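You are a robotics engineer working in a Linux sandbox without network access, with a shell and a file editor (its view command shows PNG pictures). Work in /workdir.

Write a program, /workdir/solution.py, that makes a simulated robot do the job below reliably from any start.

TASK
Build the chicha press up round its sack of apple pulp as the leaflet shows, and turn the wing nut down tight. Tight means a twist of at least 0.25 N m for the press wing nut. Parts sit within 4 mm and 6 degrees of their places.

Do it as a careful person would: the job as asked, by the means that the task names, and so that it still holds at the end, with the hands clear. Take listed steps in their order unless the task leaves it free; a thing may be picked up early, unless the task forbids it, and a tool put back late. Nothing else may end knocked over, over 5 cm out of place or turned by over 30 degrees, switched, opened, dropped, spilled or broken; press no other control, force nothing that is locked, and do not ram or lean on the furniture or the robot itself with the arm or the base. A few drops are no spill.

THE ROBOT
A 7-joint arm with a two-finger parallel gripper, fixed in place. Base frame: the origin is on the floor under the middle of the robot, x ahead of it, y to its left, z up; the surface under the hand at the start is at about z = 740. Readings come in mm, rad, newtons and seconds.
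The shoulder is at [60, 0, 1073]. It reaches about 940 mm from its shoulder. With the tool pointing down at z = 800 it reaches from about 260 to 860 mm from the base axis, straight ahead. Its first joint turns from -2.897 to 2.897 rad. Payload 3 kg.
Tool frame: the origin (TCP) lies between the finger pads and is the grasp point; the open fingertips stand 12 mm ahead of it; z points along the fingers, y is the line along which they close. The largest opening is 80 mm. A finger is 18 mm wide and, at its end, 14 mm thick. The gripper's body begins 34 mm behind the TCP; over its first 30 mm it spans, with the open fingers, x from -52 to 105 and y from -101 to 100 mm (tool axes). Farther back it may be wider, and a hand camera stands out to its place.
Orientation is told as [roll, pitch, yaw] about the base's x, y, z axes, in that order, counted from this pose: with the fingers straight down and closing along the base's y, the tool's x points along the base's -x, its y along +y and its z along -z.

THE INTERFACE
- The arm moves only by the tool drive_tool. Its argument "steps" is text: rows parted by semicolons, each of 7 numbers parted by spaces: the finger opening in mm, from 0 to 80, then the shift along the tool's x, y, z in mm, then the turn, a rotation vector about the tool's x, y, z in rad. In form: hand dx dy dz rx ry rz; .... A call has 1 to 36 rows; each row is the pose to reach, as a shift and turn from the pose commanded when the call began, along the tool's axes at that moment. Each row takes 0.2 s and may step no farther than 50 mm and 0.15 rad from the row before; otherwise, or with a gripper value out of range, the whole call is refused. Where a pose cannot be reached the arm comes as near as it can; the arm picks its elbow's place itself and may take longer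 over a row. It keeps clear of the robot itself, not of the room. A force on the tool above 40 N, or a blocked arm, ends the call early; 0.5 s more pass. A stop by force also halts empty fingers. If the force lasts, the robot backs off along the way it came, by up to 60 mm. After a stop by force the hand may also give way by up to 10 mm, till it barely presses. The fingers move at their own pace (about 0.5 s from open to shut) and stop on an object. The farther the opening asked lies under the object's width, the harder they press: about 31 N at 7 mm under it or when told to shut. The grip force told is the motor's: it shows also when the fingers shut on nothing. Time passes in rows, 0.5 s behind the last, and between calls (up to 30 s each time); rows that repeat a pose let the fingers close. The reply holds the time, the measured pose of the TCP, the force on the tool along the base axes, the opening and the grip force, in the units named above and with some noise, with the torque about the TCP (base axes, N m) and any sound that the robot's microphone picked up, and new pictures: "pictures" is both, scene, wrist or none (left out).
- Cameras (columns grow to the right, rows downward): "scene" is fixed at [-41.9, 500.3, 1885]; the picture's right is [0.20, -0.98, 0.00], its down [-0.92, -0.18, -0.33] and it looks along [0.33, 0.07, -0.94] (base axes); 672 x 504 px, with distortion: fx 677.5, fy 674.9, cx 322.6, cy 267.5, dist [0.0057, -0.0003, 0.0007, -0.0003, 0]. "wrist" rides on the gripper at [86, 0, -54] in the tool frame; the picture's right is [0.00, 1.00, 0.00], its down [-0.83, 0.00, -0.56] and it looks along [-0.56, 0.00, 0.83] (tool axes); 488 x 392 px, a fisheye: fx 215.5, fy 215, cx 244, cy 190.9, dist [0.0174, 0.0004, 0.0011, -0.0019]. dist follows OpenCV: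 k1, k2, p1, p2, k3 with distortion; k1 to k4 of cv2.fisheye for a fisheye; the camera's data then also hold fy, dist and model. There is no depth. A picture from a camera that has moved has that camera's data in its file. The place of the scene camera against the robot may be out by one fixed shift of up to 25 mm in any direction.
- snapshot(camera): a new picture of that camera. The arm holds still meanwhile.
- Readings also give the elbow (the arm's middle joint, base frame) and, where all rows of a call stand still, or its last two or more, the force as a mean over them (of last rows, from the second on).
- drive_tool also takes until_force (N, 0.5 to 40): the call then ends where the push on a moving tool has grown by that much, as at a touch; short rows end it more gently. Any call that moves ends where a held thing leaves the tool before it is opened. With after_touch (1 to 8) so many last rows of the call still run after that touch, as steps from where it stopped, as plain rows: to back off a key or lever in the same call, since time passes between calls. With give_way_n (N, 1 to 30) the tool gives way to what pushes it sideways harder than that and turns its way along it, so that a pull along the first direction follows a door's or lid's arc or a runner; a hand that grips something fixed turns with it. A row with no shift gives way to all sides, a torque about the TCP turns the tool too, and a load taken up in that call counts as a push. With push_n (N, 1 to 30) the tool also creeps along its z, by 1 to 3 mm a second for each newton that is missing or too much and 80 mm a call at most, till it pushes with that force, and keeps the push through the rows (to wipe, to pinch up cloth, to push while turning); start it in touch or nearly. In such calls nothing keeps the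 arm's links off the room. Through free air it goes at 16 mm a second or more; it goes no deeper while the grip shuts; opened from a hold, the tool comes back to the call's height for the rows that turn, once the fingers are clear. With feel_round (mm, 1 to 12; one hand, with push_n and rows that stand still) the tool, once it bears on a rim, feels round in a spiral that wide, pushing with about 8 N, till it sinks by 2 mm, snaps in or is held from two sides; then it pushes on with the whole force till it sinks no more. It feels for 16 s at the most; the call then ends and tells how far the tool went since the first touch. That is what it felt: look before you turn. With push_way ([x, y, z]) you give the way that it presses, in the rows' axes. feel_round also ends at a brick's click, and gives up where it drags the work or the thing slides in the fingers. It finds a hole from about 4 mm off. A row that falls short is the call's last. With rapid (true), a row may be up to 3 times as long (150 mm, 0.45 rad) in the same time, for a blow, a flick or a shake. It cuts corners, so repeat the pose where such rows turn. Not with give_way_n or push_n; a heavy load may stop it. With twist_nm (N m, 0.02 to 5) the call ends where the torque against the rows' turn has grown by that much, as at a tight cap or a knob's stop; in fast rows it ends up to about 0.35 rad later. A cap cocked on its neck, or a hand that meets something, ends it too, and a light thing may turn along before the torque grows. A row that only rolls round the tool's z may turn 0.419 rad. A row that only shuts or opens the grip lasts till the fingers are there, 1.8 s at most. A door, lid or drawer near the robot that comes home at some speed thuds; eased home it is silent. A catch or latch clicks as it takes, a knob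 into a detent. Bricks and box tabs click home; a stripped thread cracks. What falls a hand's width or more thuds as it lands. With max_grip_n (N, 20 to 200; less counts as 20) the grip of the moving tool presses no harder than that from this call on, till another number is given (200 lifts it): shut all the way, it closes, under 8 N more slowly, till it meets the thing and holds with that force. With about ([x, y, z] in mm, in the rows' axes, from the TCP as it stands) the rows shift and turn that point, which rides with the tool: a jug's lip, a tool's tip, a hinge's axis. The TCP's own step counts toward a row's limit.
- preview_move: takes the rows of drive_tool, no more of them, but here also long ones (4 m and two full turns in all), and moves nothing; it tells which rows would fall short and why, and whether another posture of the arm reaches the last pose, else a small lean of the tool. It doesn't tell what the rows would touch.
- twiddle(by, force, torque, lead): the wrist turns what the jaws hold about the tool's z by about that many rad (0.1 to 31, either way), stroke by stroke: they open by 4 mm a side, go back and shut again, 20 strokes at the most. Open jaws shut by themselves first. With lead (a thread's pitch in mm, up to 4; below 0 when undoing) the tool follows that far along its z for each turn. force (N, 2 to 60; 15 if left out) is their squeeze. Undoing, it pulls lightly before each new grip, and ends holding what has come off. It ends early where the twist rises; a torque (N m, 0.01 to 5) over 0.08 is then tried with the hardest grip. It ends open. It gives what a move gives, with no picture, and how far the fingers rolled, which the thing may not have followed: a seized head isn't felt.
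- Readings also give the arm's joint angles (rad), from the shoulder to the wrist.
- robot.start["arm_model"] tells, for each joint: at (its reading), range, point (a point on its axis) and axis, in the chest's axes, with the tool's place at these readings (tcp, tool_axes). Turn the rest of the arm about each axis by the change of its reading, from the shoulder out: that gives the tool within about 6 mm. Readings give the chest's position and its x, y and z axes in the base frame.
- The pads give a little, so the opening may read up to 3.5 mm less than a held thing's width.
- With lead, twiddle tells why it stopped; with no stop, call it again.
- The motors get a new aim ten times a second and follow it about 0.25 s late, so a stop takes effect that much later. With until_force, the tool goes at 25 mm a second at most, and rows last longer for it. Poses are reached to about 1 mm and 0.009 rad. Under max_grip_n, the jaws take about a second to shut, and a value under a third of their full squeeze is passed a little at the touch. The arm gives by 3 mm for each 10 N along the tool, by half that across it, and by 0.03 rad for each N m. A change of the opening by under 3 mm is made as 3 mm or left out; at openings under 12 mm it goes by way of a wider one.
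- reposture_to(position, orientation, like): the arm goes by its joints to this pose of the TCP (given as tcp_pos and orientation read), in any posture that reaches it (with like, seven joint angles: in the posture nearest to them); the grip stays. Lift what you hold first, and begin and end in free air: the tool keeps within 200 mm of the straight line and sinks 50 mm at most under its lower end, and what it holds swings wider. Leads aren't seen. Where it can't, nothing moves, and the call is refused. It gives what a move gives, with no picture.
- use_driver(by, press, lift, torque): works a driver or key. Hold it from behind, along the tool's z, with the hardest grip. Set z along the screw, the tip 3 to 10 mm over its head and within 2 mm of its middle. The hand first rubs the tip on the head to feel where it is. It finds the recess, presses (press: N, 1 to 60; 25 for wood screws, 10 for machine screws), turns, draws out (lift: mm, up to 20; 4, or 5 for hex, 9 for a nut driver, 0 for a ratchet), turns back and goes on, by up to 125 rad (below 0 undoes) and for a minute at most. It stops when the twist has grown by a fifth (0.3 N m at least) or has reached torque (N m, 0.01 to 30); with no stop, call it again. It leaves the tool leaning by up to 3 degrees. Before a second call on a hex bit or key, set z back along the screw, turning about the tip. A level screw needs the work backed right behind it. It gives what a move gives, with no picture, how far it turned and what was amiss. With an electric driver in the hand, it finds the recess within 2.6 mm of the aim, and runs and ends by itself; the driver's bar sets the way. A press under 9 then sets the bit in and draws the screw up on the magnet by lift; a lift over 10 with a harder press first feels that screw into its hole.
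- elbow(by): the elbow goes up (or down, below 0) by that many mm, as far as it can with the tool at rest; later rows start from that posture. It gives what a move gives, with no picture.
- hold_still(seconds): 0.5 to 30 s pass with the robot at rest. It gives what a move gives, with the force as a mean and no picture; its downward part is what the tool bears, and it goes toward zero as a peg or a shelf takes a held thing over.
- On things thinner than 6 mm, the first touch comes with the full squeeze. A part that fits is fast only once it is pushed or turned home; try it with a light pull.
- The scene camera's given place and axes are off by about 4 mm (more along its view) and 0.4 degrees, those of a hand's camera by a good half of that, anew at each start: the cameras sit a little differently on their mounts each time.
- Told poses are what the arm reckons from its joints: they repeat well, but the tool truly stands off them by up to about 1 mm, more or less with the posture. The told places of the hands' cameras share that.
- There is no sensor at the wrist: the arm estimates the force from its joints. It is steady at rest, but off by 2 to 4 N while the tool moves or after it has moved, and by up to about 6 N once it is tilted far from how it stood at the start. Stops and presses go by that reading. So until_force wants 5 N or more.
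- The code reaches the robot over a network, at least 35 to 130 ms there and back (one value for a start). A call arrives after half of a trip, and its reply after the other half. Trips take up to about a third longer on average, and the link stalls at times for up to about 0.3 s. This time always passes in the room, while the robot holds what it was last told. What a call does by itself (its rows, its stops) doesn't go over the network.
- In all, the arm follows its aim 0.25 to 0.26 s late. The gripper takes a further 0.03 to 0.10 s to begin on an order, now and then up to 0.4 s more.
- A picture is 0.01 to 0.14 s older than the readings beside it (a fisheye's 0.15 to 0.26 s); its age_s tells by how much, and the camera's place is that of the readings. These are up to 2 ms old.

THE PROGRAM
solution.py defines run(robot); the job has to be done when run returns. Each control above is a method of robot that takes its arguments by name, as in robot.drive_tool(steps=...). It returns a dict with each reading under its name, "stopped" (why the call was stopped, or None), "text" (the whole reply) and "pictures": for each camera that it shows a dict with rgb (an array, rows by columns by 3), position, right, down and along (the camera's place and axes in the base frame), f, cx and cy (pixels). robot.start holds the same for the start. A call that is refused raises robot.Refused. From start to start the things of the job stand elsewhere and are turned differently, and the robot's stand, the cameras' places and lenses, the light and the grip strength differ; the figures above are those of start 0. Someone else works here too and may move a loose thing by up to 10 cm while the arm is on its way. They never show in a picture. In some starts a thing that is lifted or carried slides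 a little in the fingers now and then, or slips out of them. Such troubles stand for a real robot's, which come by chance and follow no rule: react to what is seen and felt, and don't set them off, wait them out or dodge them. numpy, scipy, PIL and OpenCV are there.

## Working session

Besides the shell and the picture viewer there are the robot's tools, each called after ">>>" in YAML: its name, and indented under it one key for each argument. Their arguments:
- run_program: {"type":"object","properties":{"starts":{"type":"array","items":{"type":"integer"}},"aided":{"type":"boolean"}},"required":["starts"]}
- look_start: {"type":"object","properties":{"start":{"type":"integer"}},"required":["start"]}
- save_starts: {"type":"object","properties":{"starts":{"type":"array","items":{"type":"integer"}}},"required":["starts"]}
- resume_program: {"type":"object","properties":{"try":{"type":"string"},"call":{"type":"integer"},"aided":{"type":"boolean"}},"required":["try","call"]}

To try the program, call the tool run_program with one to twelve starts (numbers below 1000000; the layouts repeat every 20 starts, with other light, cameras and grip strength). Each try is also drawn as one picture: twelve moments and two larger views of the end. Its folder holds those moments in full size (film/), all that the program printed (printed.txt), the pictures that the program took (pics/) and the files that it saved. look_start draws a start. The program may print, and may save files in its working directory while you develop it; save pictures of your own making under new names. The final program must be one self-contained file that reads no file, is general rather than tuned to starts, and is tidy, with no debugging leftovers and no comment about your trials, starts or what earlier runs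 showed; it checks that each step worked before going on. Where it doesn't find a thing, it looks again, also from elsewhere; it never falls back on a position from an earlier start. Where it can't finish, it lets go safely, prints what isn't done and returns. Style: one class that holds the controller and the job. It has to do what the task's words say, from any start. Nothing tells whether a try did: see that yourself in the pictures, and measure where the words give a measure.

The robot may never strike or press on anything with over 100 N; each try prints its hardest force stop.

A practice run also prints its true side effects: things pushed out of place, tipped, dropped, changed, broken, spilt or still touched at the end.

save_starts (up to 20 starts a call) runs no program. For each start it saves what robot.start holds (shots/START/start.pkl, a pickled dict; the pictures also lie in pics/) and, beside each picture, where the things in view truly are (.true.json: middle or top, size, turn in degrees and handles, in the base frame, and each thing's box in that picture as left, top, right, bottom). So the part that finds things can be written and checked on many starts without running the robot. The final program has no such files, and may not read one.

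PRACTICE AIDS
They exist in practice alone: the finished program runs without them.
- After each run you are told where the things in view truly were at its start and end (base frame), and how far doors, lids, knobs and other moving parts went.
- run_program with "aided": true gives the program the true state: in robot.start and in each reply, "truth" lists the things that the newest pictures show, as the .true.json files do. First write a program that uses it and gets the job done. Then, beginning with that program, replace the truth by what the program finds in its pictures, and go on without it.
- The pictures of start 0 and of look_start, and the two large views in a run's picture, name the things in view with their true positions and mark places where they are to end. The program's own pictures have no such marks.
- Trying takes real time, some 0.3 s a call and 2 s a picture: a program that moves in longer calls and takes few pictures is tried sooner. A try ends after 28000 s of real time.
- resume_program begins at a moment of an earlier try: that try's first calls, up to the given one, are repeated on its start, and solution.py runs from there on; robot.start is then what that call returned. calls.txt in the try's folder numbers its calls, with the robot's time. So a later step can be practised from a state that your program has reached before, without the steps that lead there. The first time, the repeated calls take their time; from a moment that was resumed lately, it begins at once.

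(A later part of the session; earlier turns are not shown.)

```bash
cd /workdir && cat dev_log.py dev_truth.py dev_a.py off.py ed.py lg.sh build.sh
```

```text
import pickle as _pk, time as _time, traceback as _tb, os as _os
np.set_printoptions(precision=1, suppress=True, linewidth=200)
_LOG = open('log.txt', 'w')
_N = [0]
def L(*a): print(*a, file=_LOG, flush=True)
def _deg(R): return np.degrees(turn_vector(R))
def _wrap(name, before=None, after=None):
    f = getattr(PressBuilder, name)
    def g(self, *a, **k):
        st = before(self, *a, **k) if before else None
        try: r = f(self, *a, **k)
        except Trouble as e:
            L('  !!', name, e, '| call', _N[0]); raise
        if after: after(self, st, r, *a, **k)
        return r
    setattr(PressBuilder, name, g)
class _Count:
    def __init__(s, r): s.r = r; s.start = r.start; s.Refused = r.Refused; s.truth = {}
    def __getattr__(s, n):
        def f(**k):
            _N[0] += 1
            x = getattr(s.r, n)(**k)
            if x.get('truth') is not None: s.truth = x['truth']
            t = x.get('text', '')
            snd = [l for l in t.split('\n') if 'sound' in l.lower() or 'heard' in l.lower() or 'leant' in l or 'brush' in l or 'touch' in l]
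            if x.get('stopped') or snd: L('     call', _N[0], n, str(x.get('stopped'))[:70], snd, 'F', x.get('contact_force'))
            return x
        return f
def _true(self, part):
    T = getattr(self.robot, 'truth', None)
    if not T: return ''
    T = T.get('things', []) if isinstance(T, dict) else T
    m = self.middle(part); c = [t for t in T if np.linalg.norm(np.array(t['centre']) - m) < 25]
    return ' true ' + str([(t['name'][-5:], np.array(t['centre']) - m, t['yaw'], t['tilt']) for t in c])
def _dump(self, name):
    _pk.dump(dict(things=[(t.kind, t.pose, bool(t.place), t.score) for t in self.things], mount=self.mount, white=self.white, lens=self.lens,
                  shoulder=self.shoulder, roll_range=self.roll_range, seen=self.seen_on_table, call=_N[0], v=2), open(name, 'wb'))
def _stock(self): return ' '.join('%s:%d' % (k, self.missing(k)) for k in STOCK if self.missing(k)) + ' | low ' + str([(t.kind, round(float(t.score), 2), self.middle(t).round()) for t in self.loose_parts() if t.score < .6 or not self.lies_flat(t)])
_wrap('calibrate', None, lambda s, st, r, v: L('press', s.press.pose[1], round(np.degrees(heading(s.press.pose[0][:, 0])), 1), 'mount', s.mount[:3], 'call', _N[0]))
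_wrap('take_stock', None, lambda s, st, r, *a, **k: L('scanned, missing', _stock(s), 'call', _N[0], 'cpu %.0f' % _time.process_time()))
_wrap('inspect', lambda s, p, *a, **k: L(' inspect', p, 'before: missing', _stock(s)), lambda s, st, r, *a, **k: L('   -> missing', _stock(s), 'call', _N[0]))
_wrap('look', None, lambda s, st, r: setattr(s, '_view', r))
def _tilt(p): return round(np.degrees(np.arccos(min(1, -p[0][2, 2]))))
_wrap('pick', lambda s, p: (_dump(s, 'state_%04d.pkl' % _N[0]), L('PICK', p.part.kind, s.middle(p.part), 'tip %d' % np.degrees(np.arccos(p.end.part[0][2, 2].clip(-1, 1))) if p.place.tilted else '' if p.place in s.places else 'park', 'cost %.1f w%d open %d tilt %d/%d drop %.0f' % (p.cost, p.grasp.width, p.start.opening, _tilt(p.start.tool), _tilt(p.end.tool), p.end.drop), 'call', _N[0], 't', s.reply['time'], 'cpu %.0f' % _time.process_time())),
      lambda s, st, r, p: L('   held at', s.opening, 'joints', s.joints))
_wrap('track', lambda s, p, v: p.pose, lambda s, st, r, p, v: L('   track', p.pose[1] - st[1], _deg(p.pose[0] @ st[0].T), 'rate %.2f' % s.rating(p, v[-1:]), _true(s, p)))
_wrap('check_hold', lambda s: s.held.pose, lambda s, st, r: L('   hold', compose(s.held.pose, inverse(st))[1], _deg(s.held.pose[0] @ st[0].T), 'rate %.2f' % s.rating(s.held.part, [s._view]), 'call', _N[0], _true(s, s.held.part)))
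_wrap('set_opening', lambda s, w: L('   open', w, 'at', s.tool[1], 'F', s.reply['contact_force'], 'call', _N[0]) if w else None)
_wrap('put', lambda s, p: s.held.part, lambda s, st, r, p: L('   put', r, 'call', _N[0], _true(s, st)))
_wrap('check_seats', lambda s, p: _N[0], lambda s, st, r, p: L('   seated, calls', _N[0] - st, _true(s, p)))
_wrap('shove', lambda s, p: (_dump(s, 'state_%04d.pkl' % _N[0]), L('SHOVE', p.part.kind, s.middle(p.part), p.shift, 'tilt', _tilt(p.start), 'cost %.1f' % p.cost, 'call', _N[0], 'cpu %.0f' % _time.process_time())))
_wrap('recover', lambda s, p: L('RECOVER held', bool(s.held), s.opening, 'at', s.tool[1], 'call', _N[0]))
_wrap('set_aside', lambda s, p: L('  set aside', 'call', _N[0]))
_wrap('travel', None, lambda s, st, r, g, *a: L('   (posture)', s.joints - s.posture(*s.tool).joints, _N[0]) if abs(s.joints - s.posture(*s.tool).joints).max() > 0.6 else None)
_wrap('rest_arm', lambda s: _N[0], lambda s, st, r: L('   rested', s.joints, _N[0] - st) if _N[0] > st else None)
_seems = PressBuilder.seems_seated
def _seat(self, part, views, tol):
    pose, mid = part.pose, self.middle(part); fit = self.fit; out = []
    def spy(t, v, *a, **k):
        fit(t, v, *a, **k); out[:] = self.middle(t) - mid, _deg(t.pose[0] @ pose[0].T), 'edges %.2f' % self.match(t, v).edges
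    self.fit = spy
    try: r = _seems(self, part, views, tol)
    finally: del self.fit
    if not r or len(views) > 1 or part is getattr(self, '_last', None): L('   seat fit', part.kind, r, *out, _true(self, part) if len(views) > 1 else '')
    return r
PressBuilder.seems_seated = _seat
_wrap('check_seats', lambda s, p: setattr(s, '_last', p))
def _show(s, tag): L('  nut', tag, 'call', _N[0], 't', s.reply['time'], 'z %.1f' % (s.tool[1][2] - TABLE), 'yaw %.3f' % heading(-s.tool[0][:, 0]), 'q7 %.2f' % s.joints[6], 'F', s.reply['contact_force'], 'T', s.reply['wrist_torque'], 'w', s.opening)
_wrap('spin_round', None, lambda s, st, r, a, *b, **k: _show(s, 'spin %.2f %s' % (a, r)))
_wrap('find_wings', lambda s, n: n.pose, lambda s, st, r, n: L('  wings off %.2f z %.1f -> %.1f yaw %.3f' % (r, st[1][2] - TABLE, n.pose[1][2] - TABLE, heading(n.pose[0][:, 0]))))
_wrap('tighten', lambda s, n: _dump(s, 'state_%04d.pkl' % _N[0]), lambda s, st, r, n: L('TIGHT', _N[0], s.reply['time']))
_wrap('push_wings', lambda s, n: _dump(s, 'state_%04d.pkl' % _N[0]))
def _resume(robot, path):
    d = _pk.load(open(path, 'rb'))
    b = object.__new__(PressBuilder); b.robot = robot; b.shapes, b.grasps = shapes(), grasps(); b.held = None; b.random = np.random.default_rng(0)
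    b.mount, b.white, b.lens, b.shoulder, b.roll_range, b.seen_on_table = d['mount'], d['white'], d['lens'], d['shoulder'], d['roll_range'], d['seen']
    b.things = []
    for k, p, pl, sc in d['things']:
        if k == 'washer' and not d.get('v'): p = p[0], p[1] + 6 * p[0][:, 2]
        t = b.thing(k, p); t.place, t.score, t.doubtful = pl, sc, False; b.things.append(t)
        if k == 'press': b.press = t
    b.places = b.lay_out(); b.mishaps = []; b.nooks = []
    for t in b.things:
        t.place = min((q for q in b.places if q.kind == t.kind), key=lambda q: b.misfit(t, q)) if t.place else None
    _N[0] = d['call']
    b.asked = 80.0; b.note(robot.hold_still(seconds=0.5)); b.asked = min(b.opening, 80.0)
    return b
_wrap('way_out', None, lambda s, st, r, p: L('   way out', r) if r.any() else None)
_fit0 = PressBuilder.fit
def _centre(self, part, views, beyond, f=PressBuilder.centre):
    mid = self.middle(part); R = part.pose[0]
    def spy(t, v, *a, **k):
        _fit0(self, t, v, *a, **k); L('   centre', t.kind, beyond, 'off', self.middle(t) - mid, '%.1f deg' % _deg(t.pose[0] @ R.T)[2], 'call', _N[0], _true(self, t))
    self.fit = spy
    try: return f(self, part, views, beyond)
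    finally: del self.fit
PressBuilder.centre = _centre
_wrap('shift_home', lambda s, p: L('   SHIFT', p.kind, _N[0]), lambda s, st, r, p: L('   shifted', _N[0]))
_wrap('nudge_hoop', lambda s, p, *a: L('   NUDGE', _N[0]), lambda s, st, r, *a: L('   nudged', _N[0]))
_wrap('survey_press', lambda s: L(' survey press', _N[0]), lambda s, st, r: (_dump(s, 'exam_%04d.pkl' % _N[0]), L('   -> press: open', len(s.open_places()), 'missing', _stock(s), 'call', _N[0])))
_wrap('examine', None, lambda s, st, r, Q, v: L('   examine', [(q.kind, s.places.index(q), q not in s.open_places()) for q in Q], _N[0]))
_wrap('straighten', lambda s: (_N[0], s.joints - s.posture(*s.tool).joints, s.reply['time']), lambda s, st, r: L('   straight', st[1], '->', s.joints - s.posture(*s.tool).joints, 'calls', _N[0] - st[0], 'secs %.1f' % (s.reply['time'] - st[2]), 'held' if s.held else '') if _N[0] > st[0] else None)

_rng = np.random.default_rng()
_TRUTH = {}
_wrap('look', None, lambda s, st, r: (_TRUTH.__setitem__(_N[0], (s.robot.truth, s.opening)), _N[0] % 5 or _pk.dump(_TRUTH, open('truth.pkl', 'wb'))))
_NAMES = dict(stave='stave', block='block', plate='plate', hoop='hoop', washer='washer', nut='nut')
def _strangers(b, kind):
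    out = []
    for call in sorted(_TRUTH)[-4:]:
        T = _TRUTH[call][0]; T = T.get('things', []) if isinstance(T, dict) else T
        for t in T:
            c = np.array(t['centre'], float)
            if t['name'].endswith(kind) and not any(np.linalg.norm(b.middle(x) - c) < 12 for x in b.things if x.kind == kind) and not any(np.linalg.norm(o[0] - c) < 5 for o in out):
                out.append((c, 'press frame', (c - b.press.pose[1]) @ b.press.pose[0], t['yaw'], t['tilt']))
    return out
_wrap('inspect', None, lambda s, st, r, *a, **k: [L('   UNKNOWN', k, x) for k in _NAMES for x in _strangers(s, k)])

_wrap('recover', lambda s, p: _dump(s, 'rec_%04d.pkl' % _N[0]))
_wrap('withdraw', lambda s: _pk.dump(_TRUTH, open('truth.pkl', 'wb')))
_wrap('survey_press', None, lambda s, st, r: [L('   UNKNOWN', k, x) for k in _NAMES for x in _strangers(s, k)])

def run(robot):
    try:
        b = PressBuilder(_Count(robot)); b.build(); _dump(b, 'end_%04d.pkl' % _N[0]); L('END', _N[0], b.reply['time'], 'cpu %.0f' % _time.process_time())
    except Exception:
        L(_tb.format_exc())
import subprocess,importlib,sys
import os
if not os.environ.get('NOBUILD'): subprocess.run(['bash','/workdir/build.sh','/workdir/sol_off.py'],cwd='/workdir')
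import sol_off as S
from sol_off import *
import cam,pickle,glob,time
from cam import save
np.set_printoptions(precision=2,suppress=True,linewidth=170)
SH=S.shapes()
def blank():
    b=object.__new__(S.PressBuilder); b.shapes=SH; b.held=None; b.lens=(np.array([[0,1,0],[-.827,0,-.5623],[-.5623,0,.827]]).T,np.array([85.8,0,-53.9])); b.opening=80.; b.mount=np.zeros(6); b.white=np.array([-.04,-.05]); b.things=[]; b.mishaps=[]; b.nooks=[]; b.views=[]; b.random=np.random.default_rng(0); return b
def tool_of(c):
    A=cam.axes(c); M=np.array([[0,1,0],[-.827,0,-.5623],[-.5623,0,.827]]); R=A.T@M
    return R,np.array(c['position'])-R@[85.8,0,-53.9]
def views_of(b,d): return [b.make_view(c,tool_of(c)) for c in (cam.loadpic(f) for f in sorted(glob.glob(f'/workdir/runs/{d}/pics/*wrist.png')))]
def draw(b,v,things,box=None,k=2,blind=False,r=1):
    x,y,w,h=box or (0,0,v.rgb.shape[1],v.rgb.shape[0]); x=max(0,min(x,v.rgb.shape[1]-w)); y=max(0,min(y,v.rgb.shape[0]-h))
    im=v.rgb.copy()
    if blind: im[v.blind>0]//=2
    im=cv2.resize(im[y:y+h,x:x+w],None,fx=k,fy=k,interpolation=cv2.INTER_CUBIC); im=np.clip((im/255.)**.7*280,0,255).astype(np.uint8)
    for t in things:
        for u,w_ in b.visible_edges(v,t)[1]: cv2.circle(im,(int(((u-x+.5)*k-.5)*8),int(((w_-y+.5)*k-.5)*8)),int(8*r),(0,255,255),-1,cv2.LINE_AA,3)
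    return im
def zoom(b,v,t,w=130,h=100,k=4):
    u=b.project(v,t.shape.cloud.mean(0)@t.pose[0].T+t.pose[1]).astype(int); return draw(b,v,[t],(u[0]-w//2,u[1]-h//2,w,h),k)
def sheet(ims,n,name='a.png'):
    ims=list(ims)+[ims[0]*0]*(-len(ims)%n); save(name,np.vstack([np.hstack(ims[k:k+n]) for k in range(0,len(ims),n)]))
KIND={'oak stave':'stave','press block':'block','half plate':'plate','iron hoop':'hoop','thrust washer':'washer','press wing nut':'nut'}
def true_things(b,T):
    out=[]
    for t in T:
        k=KIND.get(t['name'])
        if not k or t['tilt']: continue
        R=turn(np.radians(t['yaw'])*Z); c=np.array(t['centre'],float); z=t['foot_top_z'][0]
        c[2]=z+{'stave':57.5,'block':22.5,'washer':6}.get(k,0)
        if k=='plate': c-=R@Y*28
        out.append(b.thing(k,(R,c)))
    return out
def survey_dir(i):
    return '005_start17' if i==17 else sorted(d.split('/')[-1] for d in glob.glob(f'/workdir/runs/01[01]_start{i}'))[-1]
def survey(i):
    b=blank(); s=cam.start(i); b.shoulder=np.array([60,0,1073.]); b.roll_range=[-3.648,2.077]; b.views=views_of(b,survey_dir(i)); b.balance_white(b.views[1:4],b.views[2].tool[1]); 
    for v in b.views: b.update_view(v)
    return b
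GR=S.grasps()
def scene(i):
    """true upright parts + detected rest"""
    b=blank(); b.grasps=GR; b.shoulder=np.array([60,0,1073.]); b.roll_range=[-3.648,2.077]
    _,T=pickle.load(open(f'/workdir/v/s{i}.pkl','rb')); tr=cam.truth(i); b.things=true_things(b,tr)
    for k,p in T:
        x=b.thing(k,p)
        if k in('press','rack','leaflet','nut') or k=='stave' and abs(p[0][2,2])<.95: b.things.append(x)
        if k=='press': b.press=x
    b.seen_on_table=[b.middle(t)[:2] for t in b.things if t.kind!='leaflet']; b.places=b.lay_out()
    return b
def load(d,state=None):
    f=sorted(glob.glob(f'/workdir/runs/{d}/state_*.pkl')); f=f[0] if state is None else (f[state] if isinstance(state,int) else glob.glob(f'/workdir/runs/{d}/*_{state}.pkl')[0])
    st=pickle.load(open(f,'rb')); b=blank(); b.grasps=GR
    b.mount,b.white,b.lens,b.shoulder,b.roll_range,b.seen_on_table=st['mount'],st['white'],st['lens'],st['shoulder'],st['roll_range'],st['seen']
    for k,p,pl,sc in st['things']:
        if k=='washer' and not st.get('v'): p=p[0],p[1]+6*p[0][:,2]
        t=b.thing(k,p); t.place,t.score,t.doubtful=pl,sc,False; b.things.append(t)
        if k=='press': b.press=t
    b.places=b.lay_out()
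    for t in b.things: t.place=min((q for q in b.places if q.kind==t.kind),key=lambda q:b.misfit(t,q)) if t.place else None
    return b
def pics(d): return sorted(glob.glob(f'/workdir/runs/{d}/pics/*wrist.png'),key=lambda f:int(f.split('/')[-1].split('_')[0]))
def view(b,f,opening=80.):
    c=cam.loadpic(f); b.opening=opening; return b.make_view(c,compose(camera_pose(c),inverse(b.lens)))
def top(b,size=260,k=.75,label=''):
    P=b.press.pose; n=int(2*size*k); im=np.full((n,n,3),235,np.uint8)
    col=dict(press=(200,60,60),rack=(200,200,150),stave=(210,140,20),block=(120,50,20),plate=(230,190,60),hoop=(50,50,50),washer=(90,120,200),nut=(255,0,120),leaflet=(180,180,180))
    f=lambda p:(int(n/2+p[1]*k),int(n/2+p[0]*k))
    pts=[(p[2],f(p),col[t.kind]) for t in b.things for p in ((t.shape.cloud@t.pose[0].T+t.pose[1])-P[1])@P[0]]
    for z,q,c in sorted(pts): cv2.circle(im,q,2,tuple(int(x*(1-z/400)) for x in c),-1)
    s=(b.shoulder-P[1])@P[0]; cv2.line(im,f(unit(s*[1,1,0])*200),f(unit(s*[1,1,0])*260),(0,160,0),2); cv2.putText(im,label,(5,20),0,.6,(0,0,0),2); cv2.rectangle(im,(0,0),(n-1,n-1),(0,0,0))
    return im
def pic_of(d,call):
    """picture file taken by this call (a snapshot)"""
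    n=[int(l.split()[0]) for l in open(f'/workdir/runs/{d}/calls.txt') if l.split()[-1]=='snapshot']
    f=pics(d); f=f[len(f)-len(n):] if len(f)>=len(n) else f
    return f[n.index(call)-len(n)]
from scipy.spatial import ConvexHull
_HULL={}
def hull_com(kind):
    if kind not in _HULL:
        f=SH[kind]; g=np.random.default_rng(0).uniform(f.cloud.min(0),f.cloud.max(0),(200000,3)); g=g[np.min([gap_to(s,g) for s in f.solids],0)<0]
        c=np.vstack([outline(s,1.5)[0][:,:3] for s in f.solids]); _HULL[kind]=c[ConvexHull(c).vertices]-g.mean(0),g.mean(0)
    return _HULL[kind]
def topple(kind,pose):
    """quasi-static rest on the table"""
    h,com=hull_com(kind); R=pose[0]; at=R@com+pose[1]; rg=np.random.default_rng(0)
    for step in (.03,)*120+(.01,)*30+(.002,)*40+(.0004,)*30:
        a=rg.uniform(0,6.3)+np.arange(48)*np.pi/24; T=np.concatenate([[R],turn(step*np.c_[np.cos(a),np.sin(a),0*a])@R]); R=T[(-(T[:,2]@h.T).min(1)).argmin()]
    k=abs(R[2]).argmax()
    if abs(R[2,k])>.9995: R=turn(np.cross(R[:,k]*np.sign(R[2,k]),Z))@R
    return R,np.r_[(at-R@com)[:2],TABLE-(h@R[2]).min()-R[2]@com]
tl=lambda p: np.degrees(np.arccos(min(1,-p[0][2,2])))
ptl=lambda p: np.degrees(np.arccos(np.clip(p[0][2,2],-1,1)))
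def ladder(b,pl,out,n_max=6):
    b.take_stock=b.tour=lambda *k:None
    for n in range(n_max):
        parts=b.candidates(pl); pl.limit=AWKWARD+(0 if pl.kind=='nut' else 2*n)
        if not parts: out.append(pl.kind+':none'); return False
        t1=time.time(); p=next(b.moves(parts,pl),None)
        if p is None:
            s=next(filter(None,(b.plan_shove(x,pl) for x in parts)),None)
            if s:
                x=s.part; out.append('%s SHOVE(%s tilt %d %.0fs)'%(x.kind,(s.shift@b.press.pose[0])[:2].round(),tl(s.start),time.time()-t1)); b.nooks.append(b.middle(x)); x.pose=shifted(x.pose,s.shift); continue
            p=next(b.moves(b.neighbours(parts),pl),None)
        if p is None: x=parts[0]; out.append(x.kind+' STUCK'); x.pose=pl.poses[0]; x.place=pl; return False
        x=p.part; x.pose=p.end.part
        if p.place is pl:
            x.place=pl; out.append('%s%.0f(t%d w%d d%.0f)'%(pl.kind[0],p.cost,tl(p.end.tool),p.grasp.width,p.end.drop) if p.cost>8 or n else 'f' if p.grasp.width==11 else '%.0f'%p.end.drop); return True
        lv='L' if p.start.opening-p.grasp.width>14 else ''
        if p.place.tilted:
            x.pose=topple(x.kind,x.pose); out.append('%s TIP%s(%.0f w%d t%d,%d %d->%d %.0fs)'%(x.kind,lv,p.cost,p.grasp.width,tl(p.start.tool),tl(p.end.tool),ptl(p.end.part),ptl(x.pose),time.time()-t1))
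        else: out.append('%s PARK%s(%.0f w%d t%d,%d z%.0f %.0fs)'%(x.kind,lv,p.cost,p.grasp.width,tl(p.start.tool),tl(p.end.tool),abs(x.pose[0][2,2]),time.time()-t1))
    out.append('LOOP'); x.pose=pl.poses[0]; x.place=pl
    return False
def sub(path, old, new):
    s=open(path).read(); assert s.count(old)==1, (path, old[:60], s.count(old)); open(path,'w').write(s.replace(old,new))
def cut(path, start, end, new):
    s=open(path).read(); assert s.count(start)==1,(start,s.count(start)); i=s.index(start); j=s.index(end,i+1) if end else len(s); open(path,'w').write(s[:i]+new+s[j:])
H,A,V,S,P,U,J=['/workdir/src/'+n+'.py' for n in '00_head 10_arm 20_vision 30_search 40_plan 45_survey 50_job'.split()]
grep -n "" runs/$1/log.txt | grep -v "seat fit [a-z]* True\|track \[\|posture\|hold \[\|held at\|   open \|nut spin\|wings off\|examine\|as much as was ask\|rested" | cut -c1-${2:-200}
cat src/*.py > ${1:-solution.py}
```

```bash
cd /workdir && for f in t54 t56 t59 t47; do echo "## $f"; cat $f.py; done; sed -n 322,332p src/00_head.py
```

```text
## t54
from off import *
d='031_start125'
b=load(d,0)
vs=[view(b,pic_of(d,c)) for c in (44,46,48,50)]
print([ (t.kind) for t in b.things].count('nut'))
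nut=b.thing('nut',(turn(np.radians(-30)*Z),np.array([395.,85,740])))
b.fit(nut,vs,FLAT)
print(nut.pose[1],b.match(nut,vs),b.rating(nut,vs),b.exposure(nut,vs), b.white)
for v in vs: print(b.match(nut,[v]))
ims=[zoom(b,v,nut,160,120,3) for v in vs]
cols=[]
for v in vs:
    u=b.project(v,b.middle(nut)).astype(int); x=max(0,min(u[0]-80,488-160)); y=max(0,min(u[1]-60,392-120))
    c=np.array([[90,90,90],[220,180,80],[120,60,20],[255,0,0]],np.uint8)[v.colours[y:y+120,x:x+160]]
    cols.append(cv2.resize(c,None,fx=3,fy=3,interpolation=cv2.INTER_NEAREST))
sheet(ims+cols,4)
b.refit(nut,vs); print('refit',nut.pose,b.rating(nut,vs),b.is_real(nut,vs) if setattr(nut,'score',b.rating(nut,vs)) is None else 0)
## t56
from off import *
d='031_start135'
b=load(d,0)
snaps=[int(l.split()[0]) for l in open(f'runs/{d}/calls.txt') if l.split()[-1]=='snapshot']
def V(lo,hi): return [view(b,pic_of(d,c)) for c in snaps if lo<c<=hi]
b.things=[t for t in b.things if not (t.kind=='stave' and t.pose[1][1]<0)]
st=b.thing('stave',(turn(np.radians(110)*Z),np.array([375.,401,797.5])))
pl=b.thing('plate',(turn(np.radians(-79)*Z),np.array([292.,-32,740])-turn(np.radians(-79)*Z)@Y*28))
b.things+=[st,pl]
tour=V(0,33); a=V(42,50); c=V(58,66)
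for t,vs in ((st,tour),(st,a),(pl,tour),(pl,c)):
    near=b.nearest_views(vs,b.middle(t),6); p=t.pose
    print(t.kind,[int(np.linalg.norm(v.position-b.middle(t))) for v in near],b.match(t,near),b.exposure(t,near)); b.refit(t,near); print('  refit',t.pose[1]-p[1],b.match(t,near)); t.pose=p
ims=[zoom(b,v,st,120,100,4) for v in b.nearest_views(tour,b.middle(st),4)]+[zoom(b,v,st,120,100,4) for v in a]+[zoom(b,v,pl,120,100,4) for v in c]
sheet(ims,4)
## t59
from off import *
d='031_start135'
b=load(d,'0273'); TR=pickle.load(open(f'runs/{d}/truth.pkl','rb'))
part=min(b.loose_parts('stave'),key=lambda t:np.linalg.norm(t.pose[1]-(611,679,797)))
v0=view(b,pic_of(d,283),10.2)
part.pose=turn(np.radians(96)*Z),np.array([612.,680,797.5+50]); 
T=TR[283][0]; T=T.get('things',[]) if isinstance(T,dict) else T
c=min((np.array(t['centre'],float) for t in T),key=lambda c:np.linalg.norm(c-part.pose[1])); part.pose=part.pose[0],c
hp=compose(inverse(v0.tool),part.pose); print(hp, hp[0][:,2]@SIGHT)
ims=[]
for c in (283,287,289,293):
    v=view(b,pic_of(d,c),10.2); part.pose=compose(v.tool,hp); b.tool=v.tool
    print(c,b.match(part,[v])); ims.append(draw(b,v,[part],(164,130,160,200),3))
    p=part.pose; b.fit(part,[v],IN_HAND,(4,3,2,1.5),v.tool); print('   fit',b.match(part,[v]),compose(compose(inverse(v.tool),part.pose),inverse(hp))[1]); part.pose=p
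    if c==289:
        for q in b.swung_poses(part,[v]):
            part.pose=q; b.fit(part,[v],IN_HAND,(4,3,2,1.5),v.tool); print('   swung',b.match(part,[v]),np.degrees(turn_vector(compose(inverse(v.tool),part.pose)[0]@hp[0].T)))
sheet(ims,4)
## t47
from off import *
seed=int(sys.argv[1])
for i in map(int,sys.argv[2:]):
    b=scene(i); rg=np.random.default_rng(seed*100+i); t=time.time(); out=[]
    b.shoulder=b.shoulder+np.r_[rg.normal(size=2)*3,0]
    for x in b.loose_parts():
        m=b.middle(x); x.pose=compose((turn(rg.normal()*.015*Z),m+np.r_[rg.normal(size=2)*1.0,0]),shifted(x.pose,-m))
    for pl in b.places: ladder(b,pl,out)
    print(i,'%.0fs'%(time.time()-t),' '.join(out),flush=True)
    return dict(stave=(stave, box), block=(block, box), plate=(plate, box[:1]), hoop=(hoop, round_),
                washer=(washer, np.concatenate([round_, round_ @ box[1]])), nut=(nut, box[::3]))


def corners(solids):
    return np.array([corner for s in solids for corner in itertools.product(*zip(s.low, s.high))])


@functools.lru_cache
def hand_solids(opening):
    """The gripper with its camera and flange, in the tool's frame; the fingers come first."""
```

```bash
cd /workdir && bash lg.sh 031_start135 190 | grep -v "  nut \|   put True\|seated, calls\|centre .* 1 off\|survey press\|straight\|torque grew" | tail -70
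```

```text
263:   UNKNOWN stave (array([313., 331., 745.]), 'press frame', array([167.4, -10.8,   5. ]), 160.0, 90)
264:   UNKNOWN plate (array([292., -32., 755.]), 'press frame', array([188.1, 352.3,  15. ]), -79.0, 0)
265:PICK stave [280.9 -32.4 751.1]  cost 17.3 w32 open 45 tilt 46/45 drop 15 call 445 t 957.8 cpu 212
266:  !! track the stave is not where it was | call 450
267:  !! pick the stave is not where it was | call 450
268:RECOVER held False 44.5 at [281.8 -82.6 842. ] call 450
269: inspect [281.8 -82.6 770. ] before: missing stave:1 plate:1 | low [('stave', 0.89, array([409., 436., 752.]))]
271:   -> missing plate:1 | low [('stave', 0.89, array([409., 436., 752.])), ('stave', 0.54, array([282., -33., 752.]))] call 459
272:   UNKNOWN stave (array([313., 331., 745.]), 'press frame', array([167.4, -10.8,   5. ]), 160.0, 90)
273:   UNKNOWN plate (array([292., -32., 755.]), 'press frame', array([188.1, 352.3,  15. ]), -79.0, 0)
274:PICK stave [282.  -33.  752.3]  cost 15.2 w32 open 45 tilt 45/45 drop 8 call 459 t 997.5 cpu 221
275:  !! track the stave is not where it was | call 464
276:  !! pick the stave is not where it was | call 464
277:RECOVER held False 44.5 at [286.5 -93.1 841.8] call 464
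278: inspect [286.5 -93.1 770. ] before: missing stave:1 plate:1 | low [('stave', 0.89, array([409., 436., 752.]))]
281:   -> missing  | low [('stave', 0.89, array([409., 436., 752.])), ('stave', 0.52, array([278., -31., 744.]))] call 473
282:   UNKNOWN stave (array([313., 331., 745.]), 'press frame', array([167.4, -10.8,   5. ]), 160.0, 90)
283:SHOVE stave [408.6 436.3 752.2] [-110.    0.    0.] tilt 29 cost 3.3 call 473 cpu 241
286: inspect [297.8 436.8 749.6] before: missing stave:1 | low [('stave', 0.52, array([278., -31., 744.]))]
287:   -> missing  | low [('stave', 0.52, array([278., -31., 744.]))] call 492
288:   UNKNOWN stave (array([313., 331., 745.]), 'press frame', array([167.4, -10.8,   5. ]), 160.0, 90)
289:SHOVE stave [402.9 440.2 745.5] [-110.     1.1    0. ] tilt 22 cost 3.2 call 492 cpu 257
291: inspect [292.5 441.4 745.5] before: missing stave:1 | low [('stave', 0.52, array([278., -31., 744.]))]
292:   -> missing  | low [('stave', 0.52, array([278., -31., 744.]))] call 510
293:   UNKNOWN stave (array([358., 471., 745.]), 'press frame', array([ 122.5, -150.8,    5. ]), 97.0, 90)
294:PICK stave [313.8 331.2 745.5] park cost 6.1 w32 open 45 tilt 15/15 drop 0 call 510 t 1155.8 cpu 263
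305:PICK stave [660.4  80.1 745.5] park cost 21.2 w32 open 45 tilt 30/60 drop 0 call 529 t 1194.9 cpu 268
324:  !! travel the arm did not get to its goal (None) | call 568
325:  !! rest_arm the arm did not get to its goal (None) | call 568
326:RECOVER held False 37.1 at [ 655.9   73.2 1049.4] call 568
327:  !! travel the arm did not get to its goal (None) | call 570
328:  !! rest_arm the arm did not get to its goal (None) | call 570
329:  !! recover the arm did not get to its goal (None) | call 570
330:  !! recover the arm did not get to its goal (None) | call 570
331:RECOVER held False 37.1 at [ 650.3   75.  1053.1] call 570
332:  !! travel the arm did not get to its goal (None) | call 572
333:  !! rest_arm the arm did not get to its goal (None) | call 572
334:  !! recover the arm did not get to its goal (None) | call 572
335:  !! recover the arm did not get to its goal (None) | call 572
336:RECOVER held False 37.1 at [ 645.6   75.2 1056.5] call 572
337:  !! travel the arm did not get to its goal (None) | call 574
338:  !! rest_arm the arm did not get to its goal (None) | call 574
339:  !! recover the arm did not get to its goal (None) | call 574
340:  !! recover the arm did not get to its goal (None) | call 574
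341:RECOVER held False 37.1 at [ 643.    75.6 1061.9] call 574
342:  !! travel the arm did not get to its goal (None) | call 576
343:  !! rest_arm the arm did not get to its goal (None) | call 576
344:  !! recover the arm did not get to its goal (None) | call 576
345:  !! recover the arm did not get to its goal (None) | call 576
346:RECOVER held False 37.1 at [ 641.1   76.7 1066.2] call 576
347:  !! travel the arm did not get to its goal (None) | call 578
348:  !! rest_arm the arm did not get to its goal (None) | call 578
349:  !! recover the arm did not get to its goal (None) | call 578
350:  !! recover the arm did not get to its goal (None) | call 578
351:RECOVER held False 37.1 at [ 638.2   76.7 1070.9] call 578
352:  !! travel the arm did not get to its goal (None) | call 580
353:  !! rest_arm the arm did not get to its goal (None) | call 580
354:  !! recover the arm did not get to its goal (None) | call 580
355:  !! recover the arm did not get to its goal (None) | call 580
356:RECOVER held False 37.1 at [ 635.9   76.1 1075.6] call 580
357:  !! travel the arm did not get to its goal (None) | call 582
358:  !! rest_arm the arm did not get to its goal (None) | call 582
359:  !! recover the arm did not get to its goal (None) | call 582
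360:  !! recover the arm did not get to its goal (None) | call 582
361:RECOVER held False 37.1 at [ 634.1   76.  1080.6] call 582
362:  !! travel the arm did not get to its goal (None) | call 584
363:  !! rest_arm the arm did not get to its goal (None) | call 584
364:  !! recover the arm did not get to its goal (None) | call 584
365:  !! recover the arm did not get to its goal (None) | call 584
366:END 584 1259.4 cpu 270
```

```bash
cd /workdir && sed -n 294,326p runs/031_start135/log.txt | cut -c1-220; ls runs/031_start135/*.pkl; tail -30 runs/031_start135/calls.txt; grep -n "" runs/031_start135/log.txt | sed -n 1,40p | cut -c1-230
```

```text
PICK stave [313.8 331.2 745.5] park cost 6.1 w32 open 45 tilt 15/15 drop 0 call 510 t 1155.8 cpu 263
   straight [ 0.4 -0.  -0.5  0.  -0.2 -0.   0.2] -> [ 0.2 -0.  -0.2  0.   0.1  0.  -0.1] calls 2 secs 2.2 
   (posture) [ 0.8  0.  -0.5 -0.1  1.4  0.2 -1.1] 514
   track [-0.   1.4  0. ] [-0.   0.  -0.1] rate 0.84  true [('stave', array([-0.8, -1.6, -0.5]), 160.0, 90)]
   track [0.1 0.3 0. ] [-0. -0.  0.] rate 0.74  true [('stave', array([-0.9, -1.9, -0.5]), 160.0, 90)]
   hold [-0.9  0.  -1.5] [ 0.1  0.1 -0.2] rate 0.53 call 521  true [('stave', array([-0.8, -1.8, -1. ]), 161.0, 90)]
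   held at 31.1 joints [ 1.5  0.2 -0.4  2.7  1.7  0.1 -1.8]
   hold [-0.5  0.  -0.6] [-0.2  0.8 -0.1] rate 0.69 call 524  true [('stave', array([ 2.3,  0.1, -1.4]), -82.0, 90)]
     call 527 drive_tool stopped in row 8: the force on the tool changed by as much as was aske [] F [-0.7, 1.9, 0.6]
   open 37 at [716.1  86.8 757. ] F [-0.7, 1.9, 0.6] call 527
   put True call 529  true [('stave', array([ 3.6, -0.1, -0.5]), -83.0, 90)]
PICK stave [660.4  80.1 745.5] park cost 21.2 w32 open 45 tilt 30/60 drop 0 call 529 t 1194.9 cpu 268
   track [1.8 0.2 0. ] [ 0.   0.  -0.3] rate 0.82  true [('stave', array([ 1.9, -0.4, -0.5]), -83.0, 90)]
   track [0. 0. 0.] [ 0.  0. -0.] rate 0.68  true [('stave', array([ 1.9, -0.4, -0.5]), -83.0, 90)]
   hold [-1.2 -0.  -1.6] [ 0.3 -0.1 -0.4] rate 0.51 call 539  true [('stave', array([ 1.2, -0.4, -0.9]), -82.0, 90)]
   held at 31.1 joints [ 0.4  1.  -0.4  1.3  0.3  1.5 -3.3]
   straight [-0.9  0.2  0.9  0.7  0.3  0.1 -0.4] -> [-0.7  0.1  0.7  0.6 -0.1 -0.1  0.1] calls 3 secs 2.9 held
   (posture) [-0.7  0.   0.7  0.6 -0.1 -0.1  0.2] 544
   hold [-9.1 -0.   4. ] [-0.2  0.9 -0. ] rate 0.70 call 545  true [('stave', array([ 1.8,  1.8, -6. ]), -44.0, 180)]
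     call 548 drive_tool stopped in row 3: the force on the tool changed by as much as was aske [] F [2.3, 2.1, -1.0]
   hold [-8.   0.   4.6] [-0.3 -2.1 -0. ] rate 0.73 call 550  true [('stave', array([ 2.1,  1.8, -5.5]), -43.0, 177)]
     call 553 drive_tool stopped in row 9: the force on the tool changed by as much as was aske [] F [2.5, 3.5, 1.6]
   hold [-0.4  0.   0.5] [-0.3 -0.1 -0.1] rate 0.74 call 555  true [('stave', array([ 1.6,  1.7, -5.1]), -43.0, 179)]
     call 557 drive_tool stopped in row 5: the force on the tool changed by as much as was aske [] F [2.4, 3.2, -0.7]
   hold [-0.5  0.   0.4] [-0.  -0.4 -0.2] rate 0.71 call 559  true [('stave', array([ 1.6,  2.2, -4.6]), -43.0, 179)]
     call 561 drive_tool stopped in row 4: the force on the tool changed by as much as was aske [] F [2.1, 1.1, 0.4]
   hold [-0.4  0.   0.4] [-0.4 -0.2  0. ] rate 0.73 call 563  true [('stave', array([ 0.6,  1.8, -3.8]), -43.0, 179)]
     call 565 drive_tool stopped in row 5: the force on the tool changed by as much as was aske [] F [2.9, 2.0, -1.6]
   open 37 at [654.6  74.3 849.9] F [2.9, 2.0, -1.6] call 565
   put True call 567  true [('stave', array([ 0.6,  3.9, -0.5]), -43.0, 180)]
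  !! travel the arm did not get to its goal (None) | call 568
  !! rest_arm the arm did not get to its goal (None) | call 568
RECOVER held False 37.1 at [ 655.9   73.2 1049.4] call 568
runs/031_start135/end_0584.pkl
runs/031_start135/exam_0315.pkl
runs/031_start135/exam_0326.pkl
runs/031_start135/exam_0391.pkl
runs/031_start135/rec_0315.pkl
runs/031_start135/rec_0380.pkl
runs/031_start135/rec_0405.pkl
runs/031_start135/rec_0422.pkl
runs/031_start135/rec_0436.pkl
runs/031_start135/rec_0450.pkl
runs/031_start135/rec_0464.pkl
runs/031_start135/rec_0568.pkl
runs/031_start135/rec_0570.pkl
runs/031_start135/rec_0572.pkl
runs/031_start135/rec_0574.pkl
runs/031_start135/rec_0576.pkl
runs/031_start135/rec_0578.pkl
runs/031_start135/rec_0580.pkl
runs/031_start135/rec_0582.pkl
runs/031_start135/state_0150.pkl
runs/031_start135/state_0174.pkl
runs/031_start135/state_0194.pkl
runs/031_start135/state_0217.pkl
runs/031_start135/state_0237.pkl
runs/031_start135/state_0255.pkl
runs/031_start135/state_0273.pkl
runs/031_start135/state_0334.pkl
runs/031_start135/state_0353.pkl
runs/031_start135/state_0371.pkl
runs/031_start135/state_0403.pkl
runs/031_start135/state_0417.pkl
runs/031_start135/state_0431.pkl
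runs/031_start135/state_0445.pkl
runs/031_start135/state_0459.pkl
runs/031_start135/state_0473.pkl
runs/031_start135/state_0492.pkl
runs/031_start135/state_0510.pkl
runs/031_start135/state_0529.pkl
runs/031_start135/truth.pkl
555 1229.2 s snapshot
556 1230.3 s drive_tool
557 1231.8 s drive_tool
558 1232.6 s drive_tool
559 1232.7 s snapshot
560 1233.8 s drive_tool
561 1235.1 s drive_tool
562 1235.9 s drive_tool
563 1236.0 s snapshot
564 1237.1 s drive_tool
565 1238.6 s drive_tool
566 1239.8 s drive_tool
567 1241.3 s drive_tool
568 1243.8 s drive_tool
569 1244.7 s drive_tool
570 1246.0 s drive_tool
571 1246.8 s drive_tool
572 1248.0 s drive_tool
573 1248.8 s drive_tool
574 1249.9 s drive_tool
575 1250.7 s drive_tool
576 1251.7 s drive_tool
577 1252.5 s drive_tool
578 1253.6 s drive_tool
579 1254.7 s drive_tool
580 1255.7 s drive_tool
581 1256.5 s drive_tool
582 1257.5 s drive_tool
583 1258.3 s drive_tool
584 1259.4 s drive_tool
1:   (posture) [-0.6  0.   0.6  0.  -0.  -0.   0. ] 26
2:   (posture) [-0.4  0.1  0.6 -0.  -0.4  0.   0.2] 28
3:press [480.4 320.1 740. ] 180.0 mount [ 0.6  3.3 -6.6] call 33
4: inspect [598.9 633.1 797.5] before: missing  | low [('stave', 0.58, array([599., 633., 798.])), ('stave', 0.58, array([286., 677., 798.])), ('stave', 0.58, array([506., 559., 798.])), ('stave', 0.5, array([377., 401., 798.])), 
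5:   (posture) [-0.4  0.1  0.7 -0.  -0.6  0.1  0.3] 39
6:   (posture) [-0.5  0.2  0.9 -0.  -0.8  0.2  0.3] 41
7:   -> missing  | low [('stave', 0.58, array([286., 677., 798.])), ('stave', 0.58, array([506., 559., 798.])), ('stave', 0.5, array([377., 401., 798.])), ('plate', 0.56, array([293., -32., 755.]))] call 42
8: inspect [286.  677.  797.5] before: missing  | low [('stave', 0.58, array([286., 677., 798.])), ('stave', 0.58, array([506., 559., 798.])), ('stave', 0.5, array([377., 401., 798.])), ('plate', 0.56, array([293., -32., 755.]))]
9:   (posture) [-0.8  0.3  1.  -0.1 -0.9  0.2  0.5] 43
10:   (posture) [-0.6  0.2  0.8 -0.  -0.7  0.1  0.4] 45
11:   -> missing stave:1 | low [('stave', 0.58, array([506., 559., 798.])), ('plate', 0.56, array([293., -32., 755.]))] call 50
12:   UNKNOWN stave (array([375., 401., 797.]), 'press frame', array([105.4, -80.8,  57. ]), 110.0, 0)
13: inspect [506.4 559.1 797.5] before: missing stave:1 | low [('stave', 0.58, array([506., 559., 798.])), ('plate', 0.56, array([293., -32., 755.]))]
14:   (posture) [-0.5  0.1  0.7 -0.  -0.6  0.1  0.3] 55
15:   (posture) [-0.7  0.3  0.9 -0.  -0.8  0.2  0.4] 57
16:   -> missing stave:1 | low [('plate', 0.56, array([293., -32., 755.]))] call 58
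17:   UNKNOWN stave (array([375., 401., 797.]), 'press frame', array([105.4, -80.8,  57. ]), 110.0, 0)
18: inspect [292.5 -31.6 755.5] before: missing stave:1 | low [('plate', 0.56, array([293., -32., 755.]))]
19:   (posture) [-1.9  0.5  1.8 -0.  -0.7  0.1  0.5] 59
20:   (posture) [-2.2  0.3  2.1 -0.  -0.4  0.   0.3] 61
21:   (posture) [-2.3  0.3  2.3 -0.  -0.3  0.   0.2] 63
22:   (posture) [-2.3  0.3  2.3 -0.  -0.3  0.   0.2] 65
23:   -> missing plate:1 | low [('stave', 0.56, array([281., -31., 752.]))] call 66
24:   UNKNOWN stave (array([375., 401., 797.]), 'press frame', array([105.4, -80.8,  57. ]), 110.0, 0)
25:   UNKNOWN plate (array([292., -32., 755.]), 'press frame', array([188.1, 352.3,  15. ]), -79.0, 0)
26: inspect [481.2 521.3 775.6] before: missing plate:1 | low [('stave', 0.56, array([281., -31., 752.]))]
27:   straight [-2.6 -1.   2.4 -0.   0.4  0.  -0.2] -> [-0.  0.  0.  0. -0. -0.  0.] calls 6 secs 9.3 
28:   straight [-0.7  0.2  0.8 -0.  -0.7  0.1  0.4] -> [-0.1  0.   0.1 -0.  -0.   0.   0. ] calls 2 secs 2.9 
29:   -> missing plate:1 | low [('stave', 0.56, array([281., -31., 752.]))] call 84
30:   UNKNOWN stave (array([375., 401., 797.]), 'press frame', array([105.4, -80.8,  57. ]), 110.0, 0)
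31:   UNKNOWN plate (array([292., -32., 755.]), 'press frame', array([188.1, 352.3,  15. ]), -79.0, 0)
32: inspect [376.1 599.2 777.2] before: missing plate:1 | low [('stave', 0.56, array([281., -31., 752.]))]
33:   (posture) [ 0.6  0.1 -0.7 -0.   0.6  0.1 -0.3] 91
34:   -> missing plate:1 | low [('stave', 0.56, array([281., -31., 752.]))] call 92
35:   UNKNOWN stave (array([375., 401., 797.]), 'press frame', array([105.4, -80.8,  57. ]), 110.0, 0)
36:   UNKNOWN plate (array([292., -32., 755.]), 'press frame', array([188.1, 352.3,  15. ]), -79.0, 0)
37: inspect [305.3 -24.9 759.7] before: missing plate:1 | low [('stave', 0.56, array([281., -31., 752.]))]
38:   (posture) [ 1.1 -0.2 -1.2 -0.  -0.5  0.1  0.4] 93
39:   (posture) [ 1.3 -0.4 -1.4 -0.1 -0.9  0.2  0.6] 95
40:   (posture) [ 1.4 -0.7 -1.5 -0.1 -1.1  0.5  0.8] 97
```

```bash
cd /workdir && cat dev_b.py dev_c.py dev_drop.py | head -80
```

```text
def run(robot):
    try:
        b=_resume(_Count(robot),'/workdir/runs/015_start17/state_0298.pkl')
        for place in b.places()[10:16]:
            b.fill(place)
            b.travel(shifted(b.tool,(TABLE+LOOKOUT-b.tool[1][2])*Z)); b.raise_elbow()
        _dump(b,'state_%04d.pkl'%_N[0])
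    except Exception:
        L(_tb.format_exc())

np.set_printoptions(precision=2)
def run(robot):
    b = PressBuilder(_Count(robot))
    try:
        for spin, z, lean in ((1.0, 840, 0), (-1.0, 840, 0), (2.6, 800, 0), (0.0, 800, 0.14), (1.0, 840, -0.35), (1.0, 840, 0.35)):
            b.drive(b.sweep(b.to_polar(b.tool, b.joints[6]), np.array([-0.2, 400, 1000, 0, 0, spin])))
            b.note(b.robot.reposture_to(position=b.reply['tcp_pos'], orientation=b.reply['orientation'], like=b.posture(*b.tool).joints.tolist()))
            b.drive(b.sweep(b.to_polar(b.tool, b.joints[6]), np.array([-0.2, 330, 900, 0, lean, spin])))
            L('spin', spin, 'z', z, 'lean', lean)
            for r in (300, 275, 250, 250, 225, 200, 200, 250, 330):
                g = b.from_polar([-0.2, r, z, 0, lean, spin]); t = b.reply['time']
                try: b.drive([g, g], 15)
                except Trouble as e: L(e)
                q = b.posture(*g)
                L(r, 'err', b.tool[1] - g[1], _deg(b.tool[0] @ g[0].T), 'dt %.1f' % (b.reply['time'] - t), 'q', b.joints, 'model', q.strain.round(1), q.reach.round(), q.joints, b.reply['text'].split('chest axes')[-1].split('\n', 1)[-1][:150] if np.linalg.norm(b.tool[1] - g[1]) > 3 else '')
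            b.drive([shifted(b.tool, 120 * Z)])
    except Exception:
        L(_tb.format_exc())
_insert = PressBuilder.insert
ARM = dict(n=0)
def _slip(b, place, end):
    if place not in b.places or ARM['n'] <= 0: return _insert(b, place, end)
    ARM['n'] -= 1
    path = b.route(b.tool_for(place, end, *place.way[0]))
    n = _rng.integers(1, len(path)) if _rng.random() < ARM.get('open', .55) else len(path) - _rng.integers(1, 6)
    n = max(n, 1); b.drive(path[:n])
    cloud = b.cloud(); a = _rng.uniform(0, 6.3); tilt = _rng.uniform(0, 0.45) * np.r_[np.cos(a), np.sin(a), 0]
    for f in (1, .5, .2, 0):
        pose = turn(f * tilt) @ b.tool[0], b.tool[1]
        if b.free_gap(pose, cloud) > 8 and np.isfinite(b.posture(*pose).strain): break
    b.drive([pose])
    m = b.middle(b.held.part)
    L('DROP', place.kind, 'at', (m - b.press.pose[1]) @ b.press.pose[0], 'row %d/%d tilt %.2f' % (n, len(path), f * np.linalg.norm(tilt)), 'call', _N[0])
    b.asked = min(b.held.width + 5, 80); b.drive([(b.tool[0], path[min(n, len(path) - 1)][1])]); b.set_opening(0)
    b.forget(b.held.part); _dump(b, 'drop_%04d.pkl' % _N[0])
    raise Trouble('dev drop')
PressBuilder.insert = _slip
def _ticket():
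    k = 0
    while True:
        try: _os.mkdir('/tmp/ticket%d' % k); return k
        except FileExistsError: k += 1
def _work(b, place, tries, until):
    """the job's loop for one place; until() ends it"""
    upset = False; place.tries = 0
    while place.tries < tries and (upset or not until()) and b.reply['time'] < ARM['end']:
        place.limit = AWKWARD + (0 if place.kind == 'nut' else 2 * place.tries); place.tries += 1
        try:
            (b.recover if upset else b.attempt)(place); upset = False
        except (Trouble, b.robot.Refused) as e:
            L('  trouble:', e); upset = True
    L('RESULT', place.kind, 'OK' if until() else 'FAILED', 'tries', place.tries, 'call', _N[0], 't', b.reply['time'])
    return until()
```

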